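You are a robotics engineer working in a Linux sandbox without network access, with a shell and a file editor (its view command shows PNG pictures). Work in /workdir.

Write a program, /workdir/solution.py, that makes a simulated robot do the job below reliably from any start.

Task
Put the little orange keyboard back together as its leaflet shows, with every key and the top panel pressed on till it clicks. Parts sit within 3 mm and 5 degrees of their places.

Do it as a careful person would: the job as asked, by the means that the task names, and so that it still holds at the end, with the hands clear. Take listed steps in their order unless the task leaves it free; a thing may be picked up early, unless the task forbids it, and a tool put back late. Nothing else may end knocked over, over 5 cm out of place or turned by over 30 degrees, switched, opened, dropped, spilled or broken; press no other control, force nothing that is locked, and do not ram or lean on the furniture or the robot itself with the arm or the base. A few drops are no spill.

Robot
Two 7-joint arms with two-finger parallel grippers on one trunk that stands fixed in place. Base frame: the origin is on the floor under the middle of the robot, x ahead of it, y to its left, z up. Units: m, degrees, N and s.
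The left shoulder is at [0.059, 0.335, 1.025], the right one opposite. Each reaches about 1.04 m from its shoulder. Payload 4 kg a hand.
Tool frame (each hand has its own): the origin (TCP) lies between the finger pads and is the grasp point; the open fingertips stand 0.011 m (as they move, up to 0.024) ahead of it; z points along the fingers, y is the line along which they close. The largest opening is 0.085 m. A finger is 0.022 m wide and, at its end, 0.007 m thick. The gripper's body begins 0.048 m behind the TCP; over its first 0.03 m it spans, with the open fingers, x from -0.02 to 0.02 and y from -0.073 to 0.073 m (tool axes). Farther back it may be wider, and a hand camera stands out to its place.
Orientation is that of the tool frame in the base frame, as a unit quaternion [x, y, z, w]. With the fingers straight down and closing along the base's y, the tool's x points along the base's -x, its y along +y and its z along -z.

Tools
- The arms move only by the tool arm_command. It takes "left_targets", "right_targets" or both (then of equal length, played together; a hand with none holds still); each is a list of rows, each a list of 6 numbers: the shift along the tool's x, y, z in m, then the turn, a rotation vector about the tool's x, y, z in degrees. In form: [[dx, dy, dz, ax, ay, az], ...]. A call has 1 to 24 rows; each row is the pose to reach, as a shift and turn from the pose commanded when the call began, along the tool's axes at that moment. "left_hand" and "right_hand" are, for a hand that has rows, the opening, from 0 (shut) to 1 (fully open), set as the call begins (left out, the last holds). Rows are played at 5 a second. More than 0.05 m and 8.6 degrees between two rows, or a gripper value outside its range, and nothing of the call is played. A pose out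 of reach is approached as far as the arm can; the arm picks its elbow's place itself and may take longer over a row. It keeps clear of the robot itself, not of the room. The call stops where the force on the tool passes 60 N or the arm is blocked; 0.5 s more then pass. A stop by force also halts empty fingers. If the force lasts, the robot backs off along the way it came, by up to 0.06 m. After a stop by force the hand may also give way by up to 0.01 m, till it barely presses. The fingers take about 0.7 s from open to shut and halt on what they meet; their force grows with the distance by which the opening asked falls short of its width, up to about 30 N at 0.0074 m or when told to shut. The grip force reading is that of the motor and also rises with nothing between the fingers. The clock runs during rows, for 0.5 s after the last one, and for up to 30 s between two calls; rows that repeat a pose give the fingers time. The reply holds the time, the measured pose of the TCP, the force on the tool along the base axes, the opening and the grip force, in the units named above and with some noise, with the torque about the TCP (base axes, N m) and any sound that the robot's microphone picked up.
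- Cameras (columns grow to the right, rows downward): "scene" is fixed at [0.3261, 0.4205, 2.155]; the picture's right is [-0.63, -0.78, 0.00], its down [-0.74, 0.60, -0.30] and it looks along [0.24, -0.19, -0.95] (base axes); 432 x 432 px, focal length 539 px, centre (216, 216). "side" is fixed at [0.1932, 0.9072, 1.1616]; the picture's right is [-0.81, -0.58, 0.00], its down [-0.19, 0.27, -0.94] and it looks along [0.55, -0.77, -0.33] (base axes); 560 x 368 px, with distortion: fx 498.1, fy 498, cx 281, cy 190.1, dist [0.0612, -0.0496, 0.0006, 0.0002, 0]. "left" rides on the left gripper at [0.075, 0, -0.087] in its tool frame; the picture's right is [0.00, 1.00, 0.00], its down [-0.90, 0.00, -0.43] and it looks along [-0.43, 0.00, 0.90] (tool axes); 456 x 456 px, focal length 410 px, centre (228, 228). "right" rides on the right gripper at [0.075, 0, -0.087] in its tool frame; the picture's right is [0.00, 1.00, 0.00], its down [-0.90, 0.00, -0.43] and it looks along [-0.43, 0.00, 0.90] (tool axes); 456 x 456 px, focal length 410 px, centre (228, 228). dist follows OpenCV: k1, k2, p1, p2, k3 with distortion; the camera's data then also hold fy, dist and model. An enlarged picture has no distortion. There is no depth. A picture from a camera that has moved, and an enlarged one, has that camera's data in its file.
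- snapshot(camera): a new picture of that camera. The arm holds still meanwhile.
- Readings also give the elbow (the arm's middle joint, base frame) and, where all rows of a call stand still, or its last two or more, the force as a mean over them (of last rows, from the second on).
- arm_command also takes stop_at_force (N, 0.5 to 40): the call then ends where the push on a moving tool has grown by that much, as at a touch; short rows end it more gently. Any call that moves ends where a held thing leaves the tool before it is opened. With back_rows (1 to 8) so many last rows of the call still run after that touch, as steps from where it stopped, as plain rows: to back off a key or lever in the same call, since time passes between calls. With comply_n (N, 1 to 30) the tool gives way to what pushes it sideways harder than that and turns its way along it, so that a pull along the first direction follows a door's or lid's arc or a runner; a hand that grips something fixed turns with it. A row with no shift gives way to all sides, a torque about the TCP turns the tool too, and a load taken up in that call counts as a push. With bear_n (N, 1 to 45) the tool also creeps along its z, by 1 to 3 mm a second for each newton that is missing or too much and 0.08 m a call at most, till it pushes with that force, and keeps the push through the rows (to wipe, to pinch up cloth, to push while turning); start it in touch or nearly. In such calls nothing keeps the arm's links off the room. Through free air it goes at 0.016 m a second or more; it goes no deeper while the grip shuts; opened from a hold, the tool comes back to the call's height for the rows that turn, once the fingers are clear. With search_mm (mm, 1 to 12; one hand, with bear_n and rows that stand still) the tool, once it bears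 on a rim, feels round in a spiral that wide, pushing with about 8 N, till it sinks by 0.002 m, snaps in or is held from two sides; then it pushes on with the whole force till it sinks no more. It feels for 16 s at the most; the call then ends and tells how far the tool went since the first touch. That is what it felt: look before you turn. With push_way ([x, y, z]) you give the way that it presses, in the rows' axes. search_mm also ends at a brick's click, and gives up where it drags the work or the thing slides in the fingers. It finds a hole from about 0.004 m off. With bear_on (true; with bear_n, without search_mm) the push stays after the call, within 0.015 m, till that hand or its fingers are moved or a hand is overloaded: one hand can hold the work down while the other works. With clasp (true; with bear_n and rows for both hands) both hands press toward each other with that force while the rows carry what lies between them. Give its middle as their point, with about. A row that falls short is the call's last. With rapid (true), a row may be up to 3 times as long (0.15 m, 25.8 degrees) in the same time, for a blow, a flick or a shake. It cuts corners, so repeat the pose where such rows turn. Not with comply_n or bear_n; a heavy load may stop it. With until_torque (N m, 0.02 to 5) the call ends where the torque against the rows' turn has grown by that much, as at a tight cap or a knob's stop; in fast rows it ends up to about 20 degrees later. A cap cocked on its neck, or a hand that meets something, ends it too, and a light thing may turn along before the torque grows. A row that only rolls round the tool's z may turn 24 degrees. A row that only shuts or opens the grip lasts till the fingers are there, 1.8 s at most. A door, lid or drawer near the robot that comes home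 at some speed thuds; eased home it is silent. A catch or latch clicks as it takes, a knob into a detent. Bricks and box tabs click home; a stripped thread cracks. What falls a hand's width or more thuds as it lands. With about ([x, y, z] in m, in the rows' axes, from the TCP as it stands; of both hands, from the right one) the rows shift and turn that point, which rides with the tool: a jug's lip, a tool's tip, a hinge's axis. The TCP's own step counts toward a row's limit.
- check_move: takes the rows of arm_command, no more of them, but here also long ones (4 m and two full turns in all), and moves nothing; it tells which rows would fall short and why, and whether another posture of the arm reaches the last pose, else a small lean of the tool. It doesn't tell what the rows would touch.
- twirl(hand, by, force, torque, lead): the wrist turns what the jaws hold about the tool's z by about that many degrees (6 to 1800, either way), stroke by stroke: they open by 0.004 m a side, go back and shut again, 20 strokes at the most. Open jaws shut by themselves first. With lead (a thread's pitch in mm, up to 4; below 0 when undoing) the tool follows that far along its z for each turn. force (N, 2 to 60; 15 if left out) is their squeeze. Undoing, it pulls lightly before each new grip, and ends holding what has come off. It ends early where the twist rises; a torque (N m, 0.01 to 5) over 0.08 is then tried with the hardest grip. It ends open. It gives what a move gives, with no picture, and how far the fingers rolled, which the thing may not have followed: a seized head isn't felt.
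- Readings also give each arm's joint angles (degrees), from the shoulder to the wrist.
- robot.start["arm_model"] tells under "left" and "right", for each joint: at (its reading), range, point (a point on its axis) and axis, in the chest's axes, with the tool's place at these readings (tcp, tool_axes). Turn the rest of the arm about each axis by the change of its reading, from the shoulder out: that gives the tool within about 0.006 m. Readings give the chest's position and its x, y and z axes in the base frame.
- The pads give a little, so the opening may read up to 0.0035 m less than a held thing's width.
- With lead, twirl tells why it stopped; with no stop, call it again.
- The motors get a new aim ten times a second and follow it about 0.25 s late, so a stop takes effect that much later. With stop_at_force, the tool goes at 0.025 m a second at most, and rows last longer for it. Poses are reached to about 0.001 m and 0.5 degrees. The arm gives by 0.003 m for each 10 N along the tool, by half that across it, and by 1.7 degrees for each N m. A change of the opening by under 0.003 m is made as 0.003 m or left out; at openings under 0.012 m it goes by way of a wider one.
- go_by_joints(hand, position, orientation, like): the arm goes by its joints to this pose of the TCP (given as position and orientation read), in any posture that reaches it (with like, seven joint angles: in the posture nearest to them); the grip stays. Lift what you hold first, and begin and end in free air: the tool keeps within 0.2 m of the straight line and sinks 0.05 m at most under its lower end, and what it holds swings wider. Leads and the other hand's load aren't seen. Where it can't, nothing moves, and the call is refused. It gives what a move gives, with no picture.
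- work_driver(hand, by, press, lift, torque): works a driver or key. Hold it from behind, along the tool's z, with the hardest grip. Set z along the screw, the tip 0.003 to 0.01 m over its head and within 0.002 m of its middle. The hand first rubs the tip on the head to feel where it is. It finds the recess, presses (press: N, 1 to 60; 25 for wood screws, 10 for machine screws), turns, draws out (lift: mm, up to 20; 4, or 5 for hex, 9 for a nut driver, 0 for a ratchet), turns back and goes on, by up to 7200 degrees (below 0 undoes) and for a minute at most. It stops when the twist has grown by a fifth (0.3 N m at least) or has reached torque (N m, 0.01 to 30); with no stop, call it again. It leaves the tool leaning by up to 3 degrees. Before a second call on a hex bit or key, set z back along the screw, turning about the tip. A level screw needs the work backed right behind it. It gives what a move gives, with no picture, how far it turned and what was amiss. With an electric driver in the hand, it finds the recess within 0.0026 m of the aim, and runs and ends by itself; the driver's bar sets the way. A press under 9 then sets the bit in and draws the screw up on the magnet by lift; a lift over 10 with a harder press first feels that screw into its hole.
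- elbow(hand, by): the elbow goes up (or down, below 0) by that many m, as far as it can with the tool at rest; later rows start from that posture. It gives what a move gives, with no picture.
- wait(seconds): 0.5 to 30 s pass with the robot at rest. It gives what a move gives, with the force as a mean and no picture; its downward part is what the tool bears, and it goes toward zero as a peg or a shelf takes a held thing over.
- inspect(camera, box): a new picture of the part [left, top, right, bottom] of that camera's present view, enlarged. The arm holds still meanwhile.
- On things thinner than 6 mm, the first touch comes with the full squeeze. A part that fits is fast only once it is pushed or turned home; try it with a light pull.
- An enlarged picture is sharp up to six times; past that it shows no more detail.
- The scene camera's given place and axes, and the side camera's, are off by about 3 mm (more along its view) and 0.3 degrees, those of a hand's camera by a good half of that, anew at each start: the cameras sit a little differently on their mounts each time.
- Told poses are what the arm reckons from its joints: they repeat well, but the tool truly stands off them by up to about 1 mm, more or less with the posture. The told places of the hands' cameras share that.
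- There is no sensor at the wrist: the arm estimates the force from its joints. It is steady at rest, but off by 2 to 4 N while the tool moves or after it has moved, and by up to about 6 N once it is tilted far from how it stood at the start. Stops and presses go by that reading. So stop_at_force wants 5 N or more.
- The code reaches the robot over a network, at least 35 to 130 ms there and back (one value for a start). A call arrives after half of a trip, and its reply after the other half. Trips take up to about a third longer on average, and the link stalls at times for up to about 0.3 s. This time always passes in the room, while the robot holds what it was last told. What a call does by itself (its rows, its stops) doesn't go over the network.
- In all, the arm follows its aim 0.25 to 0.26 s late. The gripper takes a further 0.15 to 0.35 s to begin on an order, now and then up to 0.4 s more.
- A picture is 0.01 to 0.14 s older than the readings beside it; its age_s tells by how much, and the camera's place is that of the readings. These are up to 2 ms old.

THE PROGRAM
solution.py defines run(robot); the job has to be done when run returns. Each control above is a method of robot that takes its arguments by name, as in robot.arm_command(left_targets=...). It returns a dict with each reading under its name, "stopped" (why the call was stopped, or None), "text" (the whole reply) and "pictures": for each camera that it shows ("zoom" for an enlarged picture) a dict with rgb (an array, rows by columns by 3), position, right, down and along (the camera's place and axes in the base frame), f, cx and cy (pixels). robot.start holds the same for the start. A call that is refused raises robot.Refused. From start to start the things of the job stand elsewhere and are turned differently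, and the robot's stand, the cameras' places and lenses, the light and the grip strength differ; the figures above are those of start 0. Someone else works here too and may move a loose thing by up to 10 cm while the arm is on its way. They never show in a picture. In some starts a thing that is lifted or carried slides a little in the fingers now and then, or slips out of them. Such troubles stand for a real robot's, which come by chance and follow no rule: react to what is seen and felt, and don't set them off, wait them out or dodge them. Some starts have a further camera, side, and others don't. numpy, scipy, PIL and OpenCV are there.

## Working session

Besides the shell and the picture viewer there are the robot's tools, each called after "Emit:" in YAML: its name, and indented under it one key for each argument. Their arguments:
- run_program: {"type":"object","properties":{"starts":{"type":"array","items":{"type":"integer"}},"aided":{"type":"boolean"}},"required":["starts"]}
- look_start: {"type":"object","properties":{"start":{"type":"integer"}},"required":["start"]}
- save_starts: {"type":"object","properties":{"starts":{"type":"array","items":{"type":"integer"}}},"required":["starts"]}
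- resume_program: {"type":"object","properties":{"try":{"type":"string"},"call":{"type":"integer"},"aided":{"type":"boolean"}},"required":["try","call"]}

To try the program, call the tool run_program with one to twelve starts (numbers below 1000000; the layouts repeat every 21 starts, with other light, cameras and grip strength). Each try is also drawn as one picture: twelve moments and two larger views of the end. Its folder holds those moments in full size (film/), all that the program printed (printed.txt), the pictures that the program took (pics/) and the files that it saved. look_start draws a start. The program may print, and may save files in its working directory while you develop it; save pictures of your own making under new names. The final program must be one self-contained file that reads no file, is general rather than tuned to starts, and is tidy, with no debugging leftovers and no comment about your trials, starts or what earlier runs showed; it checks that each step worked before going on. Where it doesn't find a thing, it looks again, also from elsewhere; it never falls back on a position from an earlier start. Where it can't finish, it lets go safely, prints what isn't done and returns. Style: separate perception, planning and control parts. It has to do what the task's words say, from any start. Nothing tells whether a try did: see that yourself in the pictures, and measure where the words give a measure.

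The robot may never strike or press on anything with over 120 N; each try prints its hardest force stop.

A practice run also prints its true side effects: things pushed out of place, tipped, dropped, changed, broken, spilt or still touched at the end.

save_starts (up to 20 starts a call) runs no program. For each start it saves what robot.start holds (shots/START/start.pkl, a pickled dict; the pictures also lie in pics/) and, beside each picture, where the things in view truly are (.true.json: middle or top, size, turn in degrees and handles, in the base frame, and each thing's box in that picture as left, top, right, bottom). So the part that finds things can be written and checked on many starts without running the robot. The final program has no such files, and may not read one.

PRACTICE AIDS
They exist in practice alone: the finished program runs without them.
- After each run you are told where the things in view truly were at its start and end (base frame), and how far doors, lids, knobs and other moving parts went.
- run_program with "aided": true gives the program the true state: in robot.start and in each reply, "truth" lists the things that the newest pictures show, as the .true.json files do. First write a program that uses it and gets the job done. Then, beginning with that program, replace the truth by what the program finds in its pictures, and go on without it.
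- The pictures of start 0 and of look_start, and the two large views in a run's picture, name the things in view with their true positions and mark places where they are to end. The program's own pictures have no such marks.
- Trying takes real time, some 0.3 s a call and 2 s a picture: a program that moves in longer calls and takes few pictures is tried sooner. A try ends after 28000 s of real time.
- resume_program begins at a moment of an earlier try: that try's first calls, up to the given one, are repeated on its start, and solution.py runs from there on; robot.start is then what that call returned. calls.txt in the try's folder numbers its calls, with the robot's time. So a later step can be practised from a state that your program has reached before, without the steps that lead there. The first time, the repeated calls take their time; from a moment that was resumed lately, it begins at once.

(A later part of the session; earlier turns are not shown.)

```bash
cd /workdir; ls; ls src w; wc -l src/*; cat src/00_head.py src/10_shapes.py
```

```text
pics
runs
shots
solution.py
src
start0
w
src:
00_head.py
10_shapes.py
20_fit.py
30_detect.py
35_bench.py
40_plan.py
50_control.py
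60_job.py
90_run.py

w:
_all.py
a.png
b.png
ba.py
bak
base.py
build.py
c.png
corr0.pkl
dbg.py
dev.py
e1.py
e2.py
e3.py
m2.py
man.py
mont.py
n.py
res.py
t1.py
t10.py
t11.py
t2.py
t3.py
t4.py
t5.py
t6.py
t7.py
t8.py
t9.py
tri.py
x1.py
x2.py
x3.py
x4.py
x5.py
x6.py
x7.py
   90 src/00_head.py
  204 src/10_shapes.py
  196 src/20_fit.py
  150 src/30_detect.py
  153 src/35_bench.py
  273 src/40_plan.py
  163 src/50_control.py
  360 src/60_job.py
   13 src/90_run.py
 1602 total
"""Put the little keyboard together in the order of its leaflet.

The parts are found and measured with the hand cameras by fitting edge models to the pictures.
Each one is set on its pegs while the camera sees both part and case, and is then pressed home.

Parts of this file: geometry, the shapes of the things, perception, planning, control, the job.
Lengths are in metres and angles in degrees, except where a name or a comment says mm.
"""
import copy
import functools
import itertools

import cv2
import numpy as np
from scipy.optimize import least_squares
from scipy.spatial import ConvexHull
from scipy.spatial.transform import Rotation

MM = 0.001
WORK_MIDDLE = np.array([0.75, 0.08])     # about the middle of the table in front of the robot
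USUAL_TABLE_HEIGHTS = (0.74, 0.72, 0.76, 0.70, 0.78, 0.68, 0.80)


# ======================================================================================
# Geometry
# ======================================================================================

def turn(axis, degrees):
    """A turn about one axis, as a 4 x 4 pose."""
    pose = np.eye(4)
    pose[:3, :3] = Rotation.from_euler(axis, degrees, degrees=True).as_matrix()
    return pose


def shift(x=0.0, y=0.0, z=0.0):
    pose = np.eye(4)
    pose[:3, 3] = x, y, z
    return pose


def twist(step):
    """The pose for a shift and a rotation vector in radians."""
    pose = shift(*step[:3])
    pose[:3, :3] = Rotation.from_rotvec(step[3:]).as_matrix()
    return pose


def untwist(pose):
    return np.r_[pose[:3, 3], Rotation.from_matrix(pose[:3, :3]).as_rotvec()]


def inverse(pose):
    result = np.eye(4)
    result[:3, :3] = pose[:3, :3].T
    result[:3, 3] = -pose[:3, :3].T @ pose[:3, 3]
    return result


def apply(pose, points):
    return np.asarray(points, float) @ pose[:3, :3].T + pose[:3, 3]


def flat(x, y, z, yaw):
    return shift(x, y, z) @ turn("z", yaw)


def yaw_of(pose):
    return float(np.degrees(np.arctan2(pose[1, 0], pose[0, 0])))


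def grounded(pose, z):
    """The pose of a thing that rests on a level."""
    return flat(pose[0, 3], pose[1, 3], z, yaw_of(pose))


def wrap(degrees):
    return (degrees + 180.0) % 360.0 - 180.0


def apart(one, other):
    """The distance and the angle between two poses."""
    step = untwist(inverse(one) @ other)
    return np.linalg.norm(step[:3]), np.degrees(np.linalg.norm(step[3:]))


def blend(start, end, share):
    """The pose a share of the way from start to end."""
    return start @ twist(untwist(inverse(start) @ end) * share)



# ======================================================================================
# The shapes of the things, in mm. Own axes: x to the keyboard's back, y to its left, z up,
# with the origin under the middle.
# ======================================================================================

def rectangle(x0, x1, y0, y1, z):
    return [(x0, y0, z), (x1, y0, z), (x1, y1, z), (x0, y1, z)]


def block(x0, x1, y0, y1, z0, z1):
    return rectangle(x0, x1, y0, y1, z0) + rectangle(x0, x1, y0, y1, z1)


def circle(x, y, z, radius, corners=8):
    angles = np.arange(corners) * 2 * np.pi / corners
    reach = radius * (1 + 1 / np.cos(np.pi / corners)) / 2
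    return [(x + reach * np.cos(a), y + reach * np.sin(a), z) for a in angles]


def loop(points):
    return list(zip(points, points[1:] + points[:1]))


class Shape:
    """Convex solids, which hide what is behind them, and the edges that show in a picture.

    patches are the outlines of what shows from above in the thing's own colour.
    """

    def __init__(self, kind, solids, edges, colour, patches, spacing):
        self.kind, self.colour = kind, colour
        self.patches = [np.array(patch, float) * MM for patch in patches]
        self.solids = [np.array(solid, float) * MM for solid in solids]
        self.faces = [np.unique(ConvexHull(solid).equations.round(7), axis=0) for solid in self.solids]
        points, tangents, numbers = [], [], []
        for number, (start, end) in enumerate(np.array(edges, float).reshape(-1, 2, 3)):
            length = np.linalg.norm(end - start)
            count = max(1, int(round(length / spacing)), min(4, int(length / 2.5)))
            margin = min(1.2 / length, 0.25)
            for share in margin + (np.arange(count) + 0.5) / count * (1 - 2 * margin):
                points.append((start + share * (end - start)) * MM)
                tangents.append((end - start) / length)
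                numbers.append(number)
        self.points, self.tangents, self.numbers = np.array(points), np.array(tangents), np.array(numbers)

    @property
    def low(self):
        return np.vstack(self.solids).min(0)

    @property
    def high(self):
        return np.vstack(self.solids).max(0)

    def corners(self, pose):
        return apply(pose, block(*np.stack([self.low, self.high], axis=1).ravel()))

    def moved(self, pose):
        shape = copy.copy(self)
        shape.solids = [apply(pose, solid) for solid in self.solids]
        shape.patches = [apply(pose, patch) for patch in self.patches]
        shape.faces = [faces @ inverse(pose) for faces in self.faces]
        shape.points, shape.tangents = apply(pose, self.points), self.tangents @ pose[:3, :3].T
        return shape

    def joined(self, part):
        shape = copy.copy(self)
        shape.solids, shape.faces = self.solids + part.solids, self.faces + part.faces
        shape.points, shape.tangents = np.vstack([self.points, part.points]), np.vstack([self.tangents, part.tangents])
        shape.numbers = np.r_[self.numbers, part.numbers + self.numbers.max() + 1]
        return shape


KEY_PITCH = 23.6
WHITE_Y = [(3.5 - n) * KEY_PITCH for n in range(8)]
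BLACK_Y = [(3.0 - n) * KEY_PITCH for n in (0, 1, 3, 4, 5)]
BED_Z = 20.0        # the keys sit on this level of the case
PEG_Z = 29.5        # the tops of their pegs
DECK_Z = 37.0       # the top panel sits on this level


def white_key(kind, left_notch, right_notch):
    half, narrow, shoulder = 11.1, 5.2, -25.0
    left, right = (narrow if left_notch else half), (-narrow if right_notch else -half)
    plan = [(-70, -half)] + [(shoulder, -half), (shoulder, right)] * right_notch + [(70, right), (70, left)]
    plan += [(shoulder, left), (shoulder, half)] * left_notch + [(-70, half)]
    top = [(x, y, 16) for x, y in plan]
    solids = [block(-70, shoulder, -half, half, 0, 16), block(-70, 70, right, left, 0, 16)]
    return Shape(kind, solids, loop(top), "white", [top], spacing=2.0)


def black_key():
    top, waist = rectangle(-40.9, 25, -3.95, 3.95, 26.2), rectangle(-46.3, 25, -5.35, 5.35, 15.8)
    body, tail = block(-46.3, 46.3, -5.35, 5.35, 0.7, 15.8), rectangle(25, 46.3, -5.35, 5.35, 15.8)
    edges = loop(top) + loop(tail)[:3] + loop(body[:4]) + loop(waist)[:1] + loop(waist)[2:]
    return Shape("black key", [body, top + waist], edges, "black", [body[4:]], spacing=2.5)


def contact_board():
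    """Its x runs along it; it is the same from both ends."""
    domes = [circle(x, 0, 6.6, 4.55) + circle(x, 0, 10.5, 3.1) for x in np.arange(-6, 7) * 13.73]
    plate, strip = block(-92.3, 92.3, -16, 16, 0, 1.5), block(-90.2, 90.2, -6.5, 6.5, 0, 6.6)
    edges = loop(plate[4:]) + loop(strip[4:])
    for side in (-1, 1):
        edges += loop(circle(70.2 * side, 11.3 * side, 1.5, 2.6))
    for dome in domes:
        edges += loop(dome[8:])
    return Shape("board", [plate, strip] + domes, edges, "grey", [strip[4:]], spacing=4.0)


def top_panel():
    buttons = [block(-3.9, 15.9, y - 10.7, y + 10.7, 16.5, 18) for y in (-23.2, -51.2, -79.2)]
    body = block(-27.8, 27.8, -110, 110, 1.3, 16.5)
    edges = loop(body[4:]) + loop(body[:4])
    for button in buttons:
        edges += loop(button[4:])
    return Shape("panel", [body] + buttons, edges, "orange", [body[4:]], spacing=4.0)


def keyboard_case():
    inner, outer, kink = 96.5, 110.0, 35.0
    solids = [block(-92.5, 92.5, -outer, outer, 0, 9), block(56.5, 92.5, -inner, inner, 0, DECK_Z),
              block(29.5, 56.5, -inner, inner, 0, BED_Z), block(-82.5, -19, -inner, inner, 0, BED_Z),
              block(-92.5, -87.5, -inner, inner, 0, BED_Z)]
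    across = [(92.5, DECK_Z), (56.5, DECK_Z), (56.5, BED_Z), (29.5, BED_Z), (29.5, 9), (-19, BED_Z),
              (-72, BED_Z), (-80.5, BED_Z), (-92.5, BED_Z), (-92.5, 0)]
    edges = [((x, -inner, z), (x, inner, z)) for x, z in across]
    profile = [(-92.5, 23), (kink, DECK_Z), (92.5, DECK_Z)]
    for side in (-1, 1):
        walls = (side * inner, side * outer)
        solids.append([(x, y, z) for x, z in profile + [(92.5, 0), (-92.5, 0)] for y in walls])
        for y in walls:
            line = [(x, y, z) for x, z in profile]
            edges += zip(line, line[1:])
        edges += [((x0, walls[0], BED_Z), (x1, walls[0], BED_Z)) for x0, x1 in ((-82.5, -19), (29.5, 56.5))]
        post = circle(74.5, side * 80, DECK_Z, 4) + circle(74.5, side * 80, 47, 2.65)
        solids.append(post)
        edges += loop(post[:8]) + loop(post[8:])
    pegs = [(-63.5, y) for y in WHITE_Y] + [(-26.5, y) for y in BLACK_Y] + [(43.5, y) for y in WHITE_Y + BLACK_Y]
    for x, y in pegs:
        tip = rectangle(x - 2, x + 2, y - 0.8, y + 0.8, PEG_Z)
        solids.append(block(x - 3, x + 3, y - 2, y + 2, BED_Z, 26.5) + tip)
        edges += loop(tip) + loop(rectangle(x - 3, x + 3, y - 2, y + 2, 26.5))
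    frame = [rectangle(56.5, 92.5, -outer, outer, 32), rectangle(-92.5, -87, -outer, outer, 32)]
    frame += [rectangle(-92.5, 92.5, side * inner, side * outer, 32) for side in (-1, 1)]
    return Shape("case", solids, edges, "orange", frame, spacing=5.0)


SHAPES = {shape.kind: shape for shape in (
    keyboard_case(), top_panel(), white_key("C key", False, True), white_key("D key", True, True),
    white_key("E key", True, False), white_key("end key", False, False), contact_board(), black_key())}
WHITE_KEYS = ("C key", "D key", "E key", "end key")


def white_places(*numbers):
    return [flat(-15.5 * MM, WHITE_Y[n] * MM, BED_Z * MM, 0) for n in numbers]


# The steps of the leaflet: a kind of part, and its places in the case.
LEAFLET = [
    ("board", [flat(5.2 * MM, 0, 9 * MM, 90)]),
    ("black key", [flat(8 * MM, y * MM, BED_Z * MM, 0) for y in BLACK_Y]),
    ("C key", white_places(0, 3)),
    ("D key", white_places(1, 4, 5)),
    ("E key", white_places(2, 6)),
    ("end key", white_places(7)),
    ("panel", [flat(64.5 * MM, 0, DECK_Z * MM, 0)]),
]

PAD_HALF = 0.011        # half a finger's width
PAD_THICK = 0.007
WIDEST = 0.085
WRIST_BACK = 0.3095     # from the TCP back to the wrist
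CAMERA_MOUNT = shift(0.075, 0, -0.087) @ turn("y", -25.42) @ turn("z", 90)


def fingertip(opening):
    """How far the fingertips stand ahead of the TCP; they swing on links."""
    return np.sqrt(0.057 ** 2 - ((opening - 0.011) / 2) ** 2) - 0.0328


def finger_solids(opening):
    """The fingers and their links in the tool frame, as the corners of convex solids."""
    tip, inner = fingertip(opening), opening / 2
    one = [block(-PAD_HALF, PAD_HALF, inner, inner + PAD_THICK, tip - 0.038, tip),
           block(-0.008, 0.008, inner + 0.006, inner + 0.014, tip - 0.045, tip - 0.0065),
           rectangle(-0.014, 0.014, inner + 0.002, inner + 0.042, tip - 0.042)
           + rectangle(-0.02, 0.02, 0.008, 0.07, -0.06)]
    return [np.array(solid) * (1, side, 1) for solid in one for side in (-1, 1)]



def finger_pads(opening):
    """The edges of the two pads that a hand's camera sees, in the tool frame."""
    tip, inner, half = fingertip(opening) / MM + TIPOFF, opening / MM / 2, 10.9
    solids, edges = [], []
    for side in (-1, 1):
        face, seam, back = side * (inner + 0.05), side * (inner + 1.55), side * (inner + 6.67)
        solids.append(block(-9, 9, face + side, back - side, tip - 30, tip - 6))
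        edges += [((x, y, tip - 6), (x, y, tip - 33)) for x, y in ((half, seam), (half, back), (-half, face))]
        edges += [((half, seam, z), (half, back, z)) for z in (tip - 3.4, tip - 37.45)]
        edges.append(((8, face, tip), (-8, face, tip)))
    return Shape("pads", solids, edges, "grey", [], spacing=2.0)
TIPOFF = 0.0
```

```bash
cd /workdir; cat src/20_fit.py
```

```text
# ======================================================================================
# Perception
# ======================================================================================

class View:
    """A picture of a hand camera, with the camera's pose and the pixels that the fingers hide."""

    def __init__(self, picture, tool, mount, opening):
        self.tool, self.pose, self.opening = tool, tool @ mount, opening
        self.rgb = picture["rgb"].astype(np.float32)
        self.f = float(picture["f"])
        self.centre = np.array([picture["cx"], picture["cy"]]) - 0.5
        if picture.get("dist") is not None:
            lens = np.array([[self.f, 0, self.centre[0]], [0, picture["fy"], self.centre[1]], [0, 0, 1]])
            square = lens.copy()
            square[1, 1] = self.f
            self.rgb = cv2.undistort(self.rgb, lens, np.array(picture["dist"], float), None, square)
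        self.smooth = cv2.GaussianBlur(self.rgb, (0, 0), 0.6)
        hidden = np.zeros(self.rgb.shape[:2], np.uint8)
        for solid in finger_solids(opening):
            pixels = self.project(apply(tool, solid))
            cv2.fillConvexPoly(hidden, cv2.convexHull(pixels.round().astype(np.int32)), 1)
        margin = 2 * int(self.f * 0.01) + 1
        self.free = 1 - cv2.dilate(hidden, cv2.getStructuringElement(cv2.MORPH_ELLIPSE, (margin, margin)))

    def project(self, points):
        local = apply(inverse(self.pose), points)
        return self.centre + self.f * local[..., :2] / np.maximum(local[..., 2:], 1e-3)

    def on_level(self, pixels, z):
        """Where the rays through these pixels meet a level plane."""
        slopes = (np.asarray(pixels, float) - self.centre) / self.f
        rays = np.concatenate([slopes, np.ones_like(slopes[..., :1])], axis=-1) @ self.pose[:3, :3].T
        return self.pose[:3, 3] + rays * (z - self.pose[2, 3]) / np.minimum(rays[..., 2:], -1e-3)

    def shows(self, pixels, border=3):
        height, width = self.free.shape
        x, y = np.moveaxis(np.round(pixels).astype(int), -1, 0)
        inside = (x >= border) & (y >= border) & (x < width - border) & (y < height - border)
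        return inside & (self.free[y.clip(0, height - 1), x.clip(0, width - 1)] > 0)


def sample(image, pixels):
    pixels = pixels.astype(np.float32)
    return cv2.remap(image, pixels[..., 0], pixels[..., 1], cv2.INTER_LINEAR, borderMode=cv2.BORDER_REPLICATE)


def hidden_by(points, eye, bodies):
    """Which of the points lie behind one of the bodies, given as (shape, pose), seen from the eye."""
    hidden = np.zeros(len(points), bool)
    for shape, pose in bodies:
        ends, start = apply(inverse(pose), points), apply(inverse(pose), eye)
        for faces in shape.faces:
            at_eye = faces[:, :3] @ start + faces[:, 3] + 0.1 * MM
            at_end = ends @ faces[:, :3].T + faces[:, 3] + 0.1 * MM
            share = at_eye / np.where(at_eye == at_end, 1e-12, at_eye - at_end)
            enters = np.where((at_eye > 0) & (at_end <= 0), share, 0).max(1)
            leaves = np.where((at_eye <= 0) & (at_end > 0), share, 1).min(1)
            hidden |= (enters < leaves) & ~((at_eye > 0) & (at_end > 0)).any(1)
    return hidden


class EdgeModel:
    """Points on the edges of a shape, as far as a view shows them; others are bodies that may hide them."""

    STEP = 0.5      # pixels between the samples across an edge

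    def __init__(self, view, shape, pose, others=()):
        self.view = view
        keep = view.shows(view.project(apply(pose, shape.points)))
        self.share_in_view = keep.mean()
        keep[keep] = ~hidden_by(apply(pose, shape.points[keep]), view.pose[:3, 3], [(shape, pose), *others])
        self.points, self.tangents, self.numbers = shape.points[keep], shape.tangents[keep], shape.numbers[keep]

    def lay(self, pose):
        """The points' pixels, the edges' directions there, and how a twist moves them crosswise."""
        view = self.view
        pixels = view.project(apply(pose, self.points))
        along = view.project(apply(pose, self.points + 1e-4 * self.tangents)) - pixels
        along /= np.linalg.norm(along, axis=1, keepdims=True) + 1e-12
        across = np.stack([-along[:, 1], along[:, 0]], axis=1)
        to_camera = inverse(view.pose) @ pose
        local = apply(to_camera, self.points)
        slope = np.column_stack([across, -(across * local[:, :2]).sum(1) / local[:, 2]]) * view.f / local[:, 2:]
        slope = slope @ to_camera[:3, :3]
        return pixels, along, across, np.hstack([slope, np.cross(self.points, slope)])

    def contrast(self, pixels, along, across, reach):
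        """The colour change per pixel, relative to the brightness, on a line across each point."""
        offsets = np.arange(-reach - self.STEP, reach + 1.5 * self.STEP, self.STEP)
        line = pixels[:, None] + offsets[None, :, None] * across[:, None]
        colours = sum(sample(self.view.smooth, line + side * along[:, None]) for side in (-1.5, 0, 1.5)) / 3
        change = np.linalg.norm(colours[:, 2:] - colours[:, :-2], axis=2) / (2 * self.STEP)
        brightness = cv2.GaussianBlur(colours[:, 1:-1].mean(2), (49, 1), 8)
        return change / (brightness + 60), offsets[1:-1]

    def search(self, pose, spans, most=4):
        """The best distinct poses on a grid of twists; spans gives the half range of each of the six."""
        pixels, along, across, slopes = self.lay(pose)
        effect = np.sqrt((slopes ** 2).max(0)) * spans
        counts = np.ceil(effect / 1.5)
        while np.prod(2 * counts + 1) > 30000:
            counts = np.ceil(counts * 0.85 - 0.01)
        grid = np.array(list(itertools.product(*(np.linspace(-s, s, 2 * int(c) + 1) for s, c in zip(spans, counts)))))
        reach, cell = int(min(effect.sum(), 80)) + 2, max((effect / np.maximum(counts, 1)).max(), 1.5)
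        contrast, _ = self.contrast(pixels, along, across, reach)
        strength = cv2.GaussianBlur((contrast / (contrast + 0.08)).astype(np.float32), (0, 1), cell)
        weights = np.bincount(self.numbers)[self.numbers] ** -0.3
        scores = np.zeros(len(grid))
        for row, slope, weight in zip(strength, slopes, weights):
            scores += weight * row[((grid @ slope + reach) / self.STEP).round().astype(int).clip(0, len(row) - 1)]
        poses, enough = [], 0.8 * scores.max()
        while len(poses) < most and scores.max() >= enough:
            best = grid[scores.argmax()]
            poses.append(pose @ twist(best))
            moments = slopes.T @ (slopes * weights[:, None]) / weights.sum()
            scores[(((grid - best) @ moments) * (grid - best)).sum(1) < (1.5 * cell) ** 2] = -1
        return poses

    def measure(self, pose, reach):
        """How far from each point the picture's edge lies, how clear it is, and the slopes of that."""
        pixels, along, across, slopes = self.lay(pose)
        contrast, offsets = self.contrast(pixels, along, across, reach + 1)
        middle = contrast[:, 1:-1]
        peaks = (middle >= contrast[:, :-2]) & (middle > contrast[:, 2:])
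        best = (peaks * np.sqrt(middle) * np.exp(-0.5 * (offsets[1:-1] / reach) ** 2)).argmax(1)
        rows = np.arange(len(best))
        before, top, after = (contrast[rows, best + n] for n in range(3))
        fine = 0.5 * (after - before) / np.maximum(2 * top - before - after, 1e-6)
        clear = peaks[rows, best] * np.clip((top - 0.02) / 0.06, 0, 1)
        return offsets[best + 1] + self.STEP * fine.clip(-1, 1), clear, slopes


class Thing:
    """A shape at a pose, with the share of its visible edges that the picture bore out."""

    def __init__(self, shape, pose, support=0.0, share_in_view=0.0):
        self.shape, self.kind, self.pose = shape, shape.kind, pose
        self.support, self.share_in_view = support, share_in_view

    def covers(self, point):
        local = apply(inverse(self.pose), point)[:2]
        return bool(np.all((local > self.shape.low[:2]) & (local < self.shape.high[:2])))


def per_axis(x, y, z, roll, pitch, yaw):
    """Six tolerances, given in mm and degrees, as a twist."""
    return np.r_[np.array([x, y, z]) * MM, np.radians([roll, pitch, yaw])]


def refine(view, shape, pose, guess, spread, others):
    """Draw a shape's edges onto those of the picture, starting from a pose, held lightly to the guess."""
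    model = EdgeModel(view, shape, pose, others)
    if len(model.points) < 12:
        return Thing(shape, pose)
    stiffness = np.diag(1 / spread ** 2)
    per_mm = MM * view.f / np.linalg.norm(pose[:3, 3] - view.pose[:3, 3])
    widest, narrowest = max(3.0, 1.3 * per_mm), max(1.2, 0.5 * per_mm)
    for reach in np.geomspace(widest, narrowest, 6).tolist() + [narrowest]:
        offsets, clear, slopes = model.measure(pose, reach)
        weights = clear / (1 + (offsets / (0.4 * reach)) ** 2) / 1.2 ** 2
        normal = slopes.T @ (slopes * weights[:, None]) + stiffness
        pull = slopes.T @ (weights * offsets) - stiffness @ untwist(inverse(guess) @ pose)
        pose = pose @ twist(np.linalg.solve(normal, pull))
    offsets, clear, _ = model.measure(pose, 1.25 * narrowest)
    weights = np.bincount(model.numbers)[model.numbers] ** -0.6
    support = np.average(np.minimum(2 * clear, 1) * (np.abs(offsets) < narrowest), weights=weights)
    return Thing(shape, pose, support, model.share_in_view)


def fit_pose(view, shape, guess, spread, spans=None, others=(), axes=np.eye(4)):
    """Fit the edges of a shape to a view, and give the thing that was seen.

    spread tells how far the pose is likely to be from the guess and spans how far to search,
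    both along the axes, which are given in the thing's own; others are bodies that may hide it.
    """
    about_axes, guess = shape.moved(inverse(axes)), guess @ axes
    starts = [guess]
    if spans is not None:
        model = EdgeModel(view, about_axes, guess, others)
        starts = model.search(guess, spans) if len(model.points) >= 12 else starts
    fits = [refine(view, about_axes, start, guess, spread, others) for start in starts]
    best = fits[np.argmax([fit.support - 0.01 * rank for rank, fit in enumerate(fits)])]
    return Thing(shape, best.pose @ inverse(axes), best.support, best.share_in_view)


def true_mount(picture, tool, opening):
    """Where a camera sits on its hand: the told place, corrected by where the finger pads show in a picture."""
    told = shift(*picture["position"])
    told[:3, :3] = Rotation.from_matrix(np.transpose([picture["right"], picture["down"], picture["along"]])).as_matrix()
    mount = inverse(tool) @ told
    view = View(picture, tool, mount, opening)
    view.free[:] = 1
    pads = fit_pose(view, finger_pads(opening), tool, per_axis(5, 5, 5, 0.02, 0.02, 0.02), per_axis(7, 6, 10, 0, 0, 0))
    return (inverse(pads.pose) @ view.pose, True) if pads.support > 0.8 else (mount, False)
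```

```bash
cd /workdir; cat src/30_detect.py src/35_bench.py
```

```text
def colour_masks(view, table_z):
    """The pixels of each colour of thing, and of the bare table, judged against the table's own colour."""
    rows, columns = np.indices(view.free.shape)
    ground = view.on_level(np.stack([columns, rows], axis=-1), table_z)
    rgb = cv2.GaussianBlur(view.rgb, (0, 0), 0.9) + 4
    greenish = (view.free > 0) & (rgb[..., 1] > np.maximum(rgb[..., 0], rgb[..., 2]) * 0.97)
    near = np.linalg.norm(ground[..., :2] - WORK_MIDDLE, axis=-1) < 0.6
    mat = np.median(rgb[greenish & near] if (greenish & near).sum() > 500 else rgb.reshape(-1, 3), axis=0)
    level = np.log(rgb / mat)
    red, blue, light = level[..., 0] - level[..., 1], level[..., 2] - level[..., 1], level.mean(2)
    bare = ((red < 0.07) & (blue > -0.15) & (np.abs(light + 0.2) < 0.65) & (view.free > 0)).astype(np.float32)
    light -= cv2.GaussianBlur(light * bare, (0, 0), 18) / (cv2.GaussianBlur(bare, (0, 0), 18) + 0.02)
    orange = (red > 0.45) & (blue < -0.1)
    white = (light > 0.33) & ~orange
    green = (red + blue < -0.22) & (red < -0.1) & (light > -0.9)
    black = ((light < -0.6) | (red > 0.09)) & ~orange & ~green & (light < 0.55)
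    return {"orange": orange, "white": white, "black": black, "grey": white | black,
            "bare": ~(orange | white | green | black)}


class Plan:
    """A view laid out flat on a level, as a map whose rows run along x and columns along y."""

    CELL = 2 * MM

    def __init__(self, view, z):
        middle = view.on_level(view.centre, z)[:2]
        corners = view.on_level(view.centre * [[0, 0], [0, 2], [2, 0], [2, 2]], z)[:, :2]
        corners = corners.clip(middle - 0.45, middle + 0.45)
        self.origin = corners.min(0)
        cells = np.moveaxis(np.indices((np.ptp(corners, axis=0) / self.CELL).astype(int)), 0, -1)
        self.pixels = view.project(np.dstack([self.origin + cells * self.CELL, np.full(cells.shape[:2], z)]))
        self.seen = view.shows(self.pixels)

    def lay_out(self, mask):
        return sample(mask.astype(np.float32), self.pixels) * self.seen

    def fill(self, outline):
        mask = np.zeros(self.seen.shape, np.uint8)
        corners = (np.asarray(outline)[:, :2] - self.origin)[:, ::-1] / self.CELL
        return cv2.fillPoly(mask, [(corners * 16).round().astype(np.int32)], 1, shift=4) > 0


@functools.lru_cache(maxsize=None)
def stencil(shape, yaw):
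    """Weights that add up to 1 on the shape's colour patches and take off for that colour around them."""
    radius = int(max(np.linalg.norm(patch[:, :2], axis=1).max() for patch in shape.patches) / Plan.CELL) + 5
    fine = np.zeros((4 * (2 * radius + 1),) * 2, np.uint8)
    for patch in shape.patches:
        corners = apply(turn("z", yaw), patch)[:, 1::-1] / Plan.CELL * 4 + len(fine) / 2 - 0.5
        cv2.fillPoly(fine, [corners.round().astype(np.int32)], 1)
    rim = cv2.dilate(fine, cv2.getStructuringElement(cv2.MORPH_ELLIPSE, (29, 29))) - fine
    weights = fine / fine.sum() - 0.7 * rim / rim.sum()
    return 16 * cv2.resize(weights.astype(np.float32), None, fx=0.25, fy=0.25, interpolation=cv2.INTER_AREA)


def proposals(view, mask, shape, table_z, most=30):
    """Poses on the table at which the mask looks like the shape from above, the best first."""
    plan = Plan(view, table_z + shape.patches[0][0, 2])
    laid = plan.lay_out(mask)
    if laid.sum() < 50:
        return
    yaws = np.arange(-90, 90, 4)
    scores = np.array([cv2.filter2D(laid, -1, stencil(shape, yaw), borderType=cv2.BORDER_CONSTANT) for yaw in yaws])
    best, best_yaw = scores.max(0), yaws[scores.argmax(0)]
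    for _ in range(most):
        cell = np.unravel_index(best.argmax(), best.shape)
        if best[cell] < 0.36:
            return
        pose = flat(*(plan.origin + np.array(cell) * plan.CELL), table_z, best_yaw[cell])
        best[plan.fill(apply(pose, rectangle(-0.04, 0.04, -0.011, 0.011, 0)))] = 0
        yield pose


ON_TABLE = per_axis(10, 10, 2, 0.25, 0.25, 5)


def brightness_step(view, shape, pose):
    """The share of a white key's outline at which the picture is clearly brighter inside than outside."""
    model = EdgeModel(view, shape, pose)
    if len(model.points) == 0:
        return 0.0
    pixels, _, outward, _ = model.lay(pose)
    inside, outside = (sample(view.smooth, pixels[None] + side * outward).mean(2) + 20 for side in (-1.5, 1.5))
    return np.mean(np.minimum(np.log(inside / outside) / 0.3, 1))


def identify(view, shapes, guess, spans):
    """The thing of one of these shapes, lying either way round near the guess, that fits the view best."""
    things = []
    for shape in shapes:
        for about in (0, 180)[:1 if shape.kind in ("board", "end key") else 2]:
            thing = fit_pose(view, shape, guess @ turn("z", about), ON_TABLE, spans)
            if shape.colour == "white":
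                thing.support = (thing.support + 2 * brightness_step(view, shape, thing.pose)) / 3
            things.append(thing)
    return max(things, key=lambda thing: thing.support)


def silhouette(view, shape, pose, margin=2):
    mask = np.zeros(view.free.shape, np.uint8)
    cv2.fillConvexPoly(mask, cv2.convexHull(view.project(shape.corners(pose)).round().astype(np.int32)), 1)
    return cv2.dilate(mask, np.ones((2 * margin + 1,) * 2, np.uint8)) > 0


def colour_share(view, mask, shape, pose):
    """How much of the shape's colour patches, as far as they are in view, the mask covers."""
    patches = np.zeros(view.free.shape, np.uint8)
    for patch in shape.patches:
        cv2.fillPoly(patches, [view.project(apply(pose, patch)).round().astype(np.int32)], 1)
    return (patches & view.free & mask).sum() / max((patches & view.free).sum(), 1)


def free_sides(view, bare, shape, pose, margin):
    """How many of the shape's four sides show bare table beside them."""
    low, high = shape.low - margin, shape.high + margin
    count = 0
    for start, end in loop(rectangle(low[0], high[0], low[1], high[1], 0)):
        line = np.linspace(start, end, 14)[2:-2]
        pixels = view.project(apply(pose, [line, line + (0, 0, shape.high[2])]))
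        count += (view.shows(pixels, 1) & (sample(bare.astype(np.float32), pixels) > 0.5)).any(0).mean() > 0.45
    return count


def detect(view, table_z, families, known=()):
    """The things that lie on the table in this view, apart from the known ones.

    families are lists of shapes that look alike.
    """
    masks = colour_masks(view, table_z)
    explained = np.zeros(view.free.shape, bool)
    for thing in known:
        explained |= silhouette(view, thing.shape, thing.pose)
    found = []
    for shapes in families:
        mask = masks[shapes[0].colour]
        spans = per_axis(24 if shapes[0].colour == "orange" else 14, 8, 0, 0, 0, 4)
        for guess in proposals(view, mask & ~explained, shapes[0], table_z):
            if (any(thing.covers(guess[:3, 3]) for thing in [*known, *found])
                    or free_sides(view, masks["bare"], shapes[0], guess, 9 * MM) < 2):
                continue
            thing = identify(view, shapes, guess, spans)
            sides = free_sides(view, masks["bare"], thing.shape, thing.pose, 5 * MM)
            if (thing.support * thing.share_in_view > {4: 0.68, 3: 0.82, 2: 0.9}.get(sides, 1)
                    and colour_share(view, mask & ~explained, thing.shape, thing.pose) > 0.55):
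                found.append(thing)
                explained |= silhouette(view, thing.shape, thing.pose)
    return found


class Ground:
    """A map of where the table has shown nothing but its bare top and the things of the job."""

    CELL = 4 * MM
    ORIGIN = WORK_MIDDLE - (0.4, 0.8)

    def __init__(self):
        self.open = np.zeros((200, 400), bool)
        self.distance = np.zeros(self.open.shape)

    def add(self, view, table_z, things):
        mask = colour_masks(view, table_z)["bare"]
        for thing in things:
            mask |= silhouette(view, thing.shape, thing.pose, 5)
        cells = self.ORIGIN + np.moveaxis(np.indices(self.open.shape), 0, -1) * self.CELL
        pixels = view.project(np.dstack([cells, np.full(self.open.shape, table_z)]))
        self.open |= view.shows(pixels) & (sample(mask.astype(np.float32), pixels) > 0.5)
        without_specks = cv2.morphologyEx(self.open.astype(np.uint8), cv2.MORPH_CLOSE, np.ones((3, 3), np.uint8))
        self.distance = (cv2.distanceTransform(without_specks, cv2.DIST_L2, 5) - 1) * self.CELL

    def clearance(self, points):
        cells = ((points[:, :2] - self.ORIGIN) / self.CELL).round().astype(int).clip(0, np.array(self.open.shape) - 1)
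        return self.distance[cells[:, 0], cells[:, 1]].min()


class Bench:
    """What is known of the table and of the things on it."""

    def __init__(self):
        self.table_z = None
        self.things = []
        self.assembly = SHAPES["case"]      # the case with the parts that are home
        self.ground = Ground()

    def all_of(self, kind):
        return [thing for thing in self.things if thing.kind == kind]

    @property
    def case(self):
        return next(iter(self.all_of("case")), None)

    def family(self, kind):
        if kind == "case":
            return [self.assembly]
        return [SHAPES[name] for name in (WHITE_KEYS if kind in WHITE_KEYS else [kind])]

    def replace(self, old, new=None):
        self.things = [thing for thing in self.things if thing is not old] + [new] * (new is not None)

    def seat(self, shape, place):
        self.assembly = self.assembly.joined(shape.moved(place))
        self.replace(self.case, Thing(self.assembly, self.case.pose))

    def measure_height(self, view):
        """Take the table's height from the size of the case in a view, if it shows there."""
        for z in USUAL_TABLE_HEIGHTS:
            for case in detect(view, z, [self.family("case")]):
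                self.table_z = fit_pose(view, case.shape, case.pose, per_axis(10, 10, 30, 0.25, 0.25, 5)).pose[2, 3]
                return

    def set_height(self, table_z):
        self.table_z = table_z
        for thing in self.things:
            thing.pose = grounded(thing.pose, table_z)

    def lies_on_table(self, thing):
        return abs(thing.pose[2, 3] - self.table_z) < 6 * MM and thing.pose[2, 2] > np.cos(np.radians(1.5))

    def rest_pose(self, thing):
        """The pose of a thing; if it lies on the table, with the height that the table was felt to have."""
        return grounded(thing.pose, self.table_z) if self.lies_on_table(thing) else thing.pose

    def see_again(self, view, thing):
        """The thing as the view shows it near its last place, or None."""
        pose, spans = self.rest_pose(thing), per_axis(8, 8, 3, 0, 0, 3)
        if not self.lies_on_table(thing):
            seen = fit_pose(view, thing.shape, pose, per_axis(3, 3, 3, 3, 2, 2), per_axis(4, 4, 4, 0, 0, 2))
            return seen if seen.support > 0.68 else None
        if thing.kind == "case":
            seen = fit_pose(view, thing.shape, pose, ON_TABLE, spans)
        else:
            seen = identify(view, self.family(thing.kind), pose, spans)
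        return seen if seen.support > (0.9 if thing.shape.colour == "white" else 0.68) else None

    def take_in(self, view):
        """Bring all that the view shows up to date."""
        for thing in list(self.things):
            if view.shows(view.project(apply(thing.pose, thing.shape.points))).mean() > 0.9:
                self.replace(thing, self.see_again(view, thing))
        families = [self.family(kind) for kind in ("case", "panel", "C key", "board", "black key")]
        for new in detect(view, self.table_z, families, self.things):
            for old in list(self.things):
                if new.covers(old.pose[:3, 3]) or old.kind == new.kind in ("case", "panel", "board", "end key"):
                    self.replace(old)
            if new.kind == "end key" and abs(yaw_of(new.pose)) > 90:
                new.pose = new.pose @ turn("z", 180)
            self.things.append(new)
        self.ground.add(view, self.table_z, self.things)

    def camera_error(self, view):
        """How far the camera sits ahead of its told place, judged by how high the case seems to stand."""
        pose = grounded(self.case.pose, self.table_z)
        seen = fit_pose(view, self.assembly, pose, per_axis(10, 10, 10, 0.25, 0.25, 3), per_axis(8, 8, 8, 0, 0, 2))
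        log('   camera', view.n, mmdeg(inverse(pose) @ seen.pose), seen.support)  #DBG
        return (self.table_z - seen.pose[2, 3]) / view.pose[2, 2] if seen.support > 0.6 else None

    def see_case(self, view, place, others=(), slack=6):
        """Measure the case around one of its places; slack is how far off it may be, in mm."""
        spread = per_axis(slack, slack, min(slack, 2), 0.3, 0.3, slack / 4)
        spans = per_axis(slack, slack, 0, 0, 0, slack / 4) if slack > 1 else None
        seen = fit_pose(view, self.assembly, self.case.pose, spread, spans, others, shift(*place[:3, 3]))
        log('   case', view.n, mmdeg(inverse(self.case.pose) @ seen.pose), seen.support)  #DBG
        if seen.support > 0.6:
            self.replace(self.case, seen)
        return seen.support > 0.6

    def see_at_place(self, view, shape, place):
        """A part as it sits at or just over its place."""
        goal = self.case.pose @ place
        seen = fit_pose(view, shape, goal @ shift(z=2 * MM), per_axis(2, 2, 4, 1, 3, 2), per_axis(4, 3, 6, 0, 0, 0),
                        [(self.assembly, self.case.pose)])
        log('   at place', view.n, mmdeg(inverse(goal) @ seen.pose), seen.support)  #DBG
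        return seen


class Held:
    """A part between the fingers, where it sits there and where it came from."""

    def __init__(self, view, shape, grip):
        """The view is taken with the fingers just shut and the part still at rest."""
        self.shape, self.grip = shape, grip
        seen = fit_pose(view, shape, view.tool @ inverse(grip.tool), per_axis(4, 3, 2.5, 0.4, 0.4, 1),
                        per_axis(5, 3, 3, 0, 0, 1), axes=grip.axes)
        self.in_hand, self.support, self.origin = inverse(view.tool) @ seen.pose, seen.support, seen.pose
        log('   gripped', view.n, mmdeg(grip.tool @ self.in_hand), seen.support)  #DBG

    def see(self, view):
        """The part as the view shows it, or None. It can slide only along the pads."""
        guess, axes = view.tool @ self.in_hand, self.grip.axes
        seen = fit_pose(view, self.shape, guess, per_axis(1.5, 0.7, 1.5, 0.3, 1.5, 0.4), axes=axes)
        for pitch in (0, -6, 6, -14, 14) if seen.support < max(self.support - 0.04, 0.85) else ():
            slid = fit_pose(view, self.shape, guess @ axes @ turn("y", pitch) @ inverse(axes),
                            per_axis(8, 1, 5, 0.5, 5, 0.7), per_axis(10, 1, 4, 0, 3, 0), axes=axes)
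            if slid.support > seen.support + 0.04:
                seen = slid
        log('   held', view.n, mmdeg(inverse(guess @ axes) @ seen.pose @ axes), seen.support)  #DBG
        if np.abs(mmdeg(inverse(guess @ axes) @ seen.pose @ axes)).max() > 1.3: log('   !! slid', view.n, self.shape.kind, mmdeg(inverse(guess @ axes) @ seen.pose @ axes), seen.support)  #DBG
        if seen.support < 0.55:
            return None
        self.in_hand = inverse(view.tool) @ seen.pose
        return seen
```

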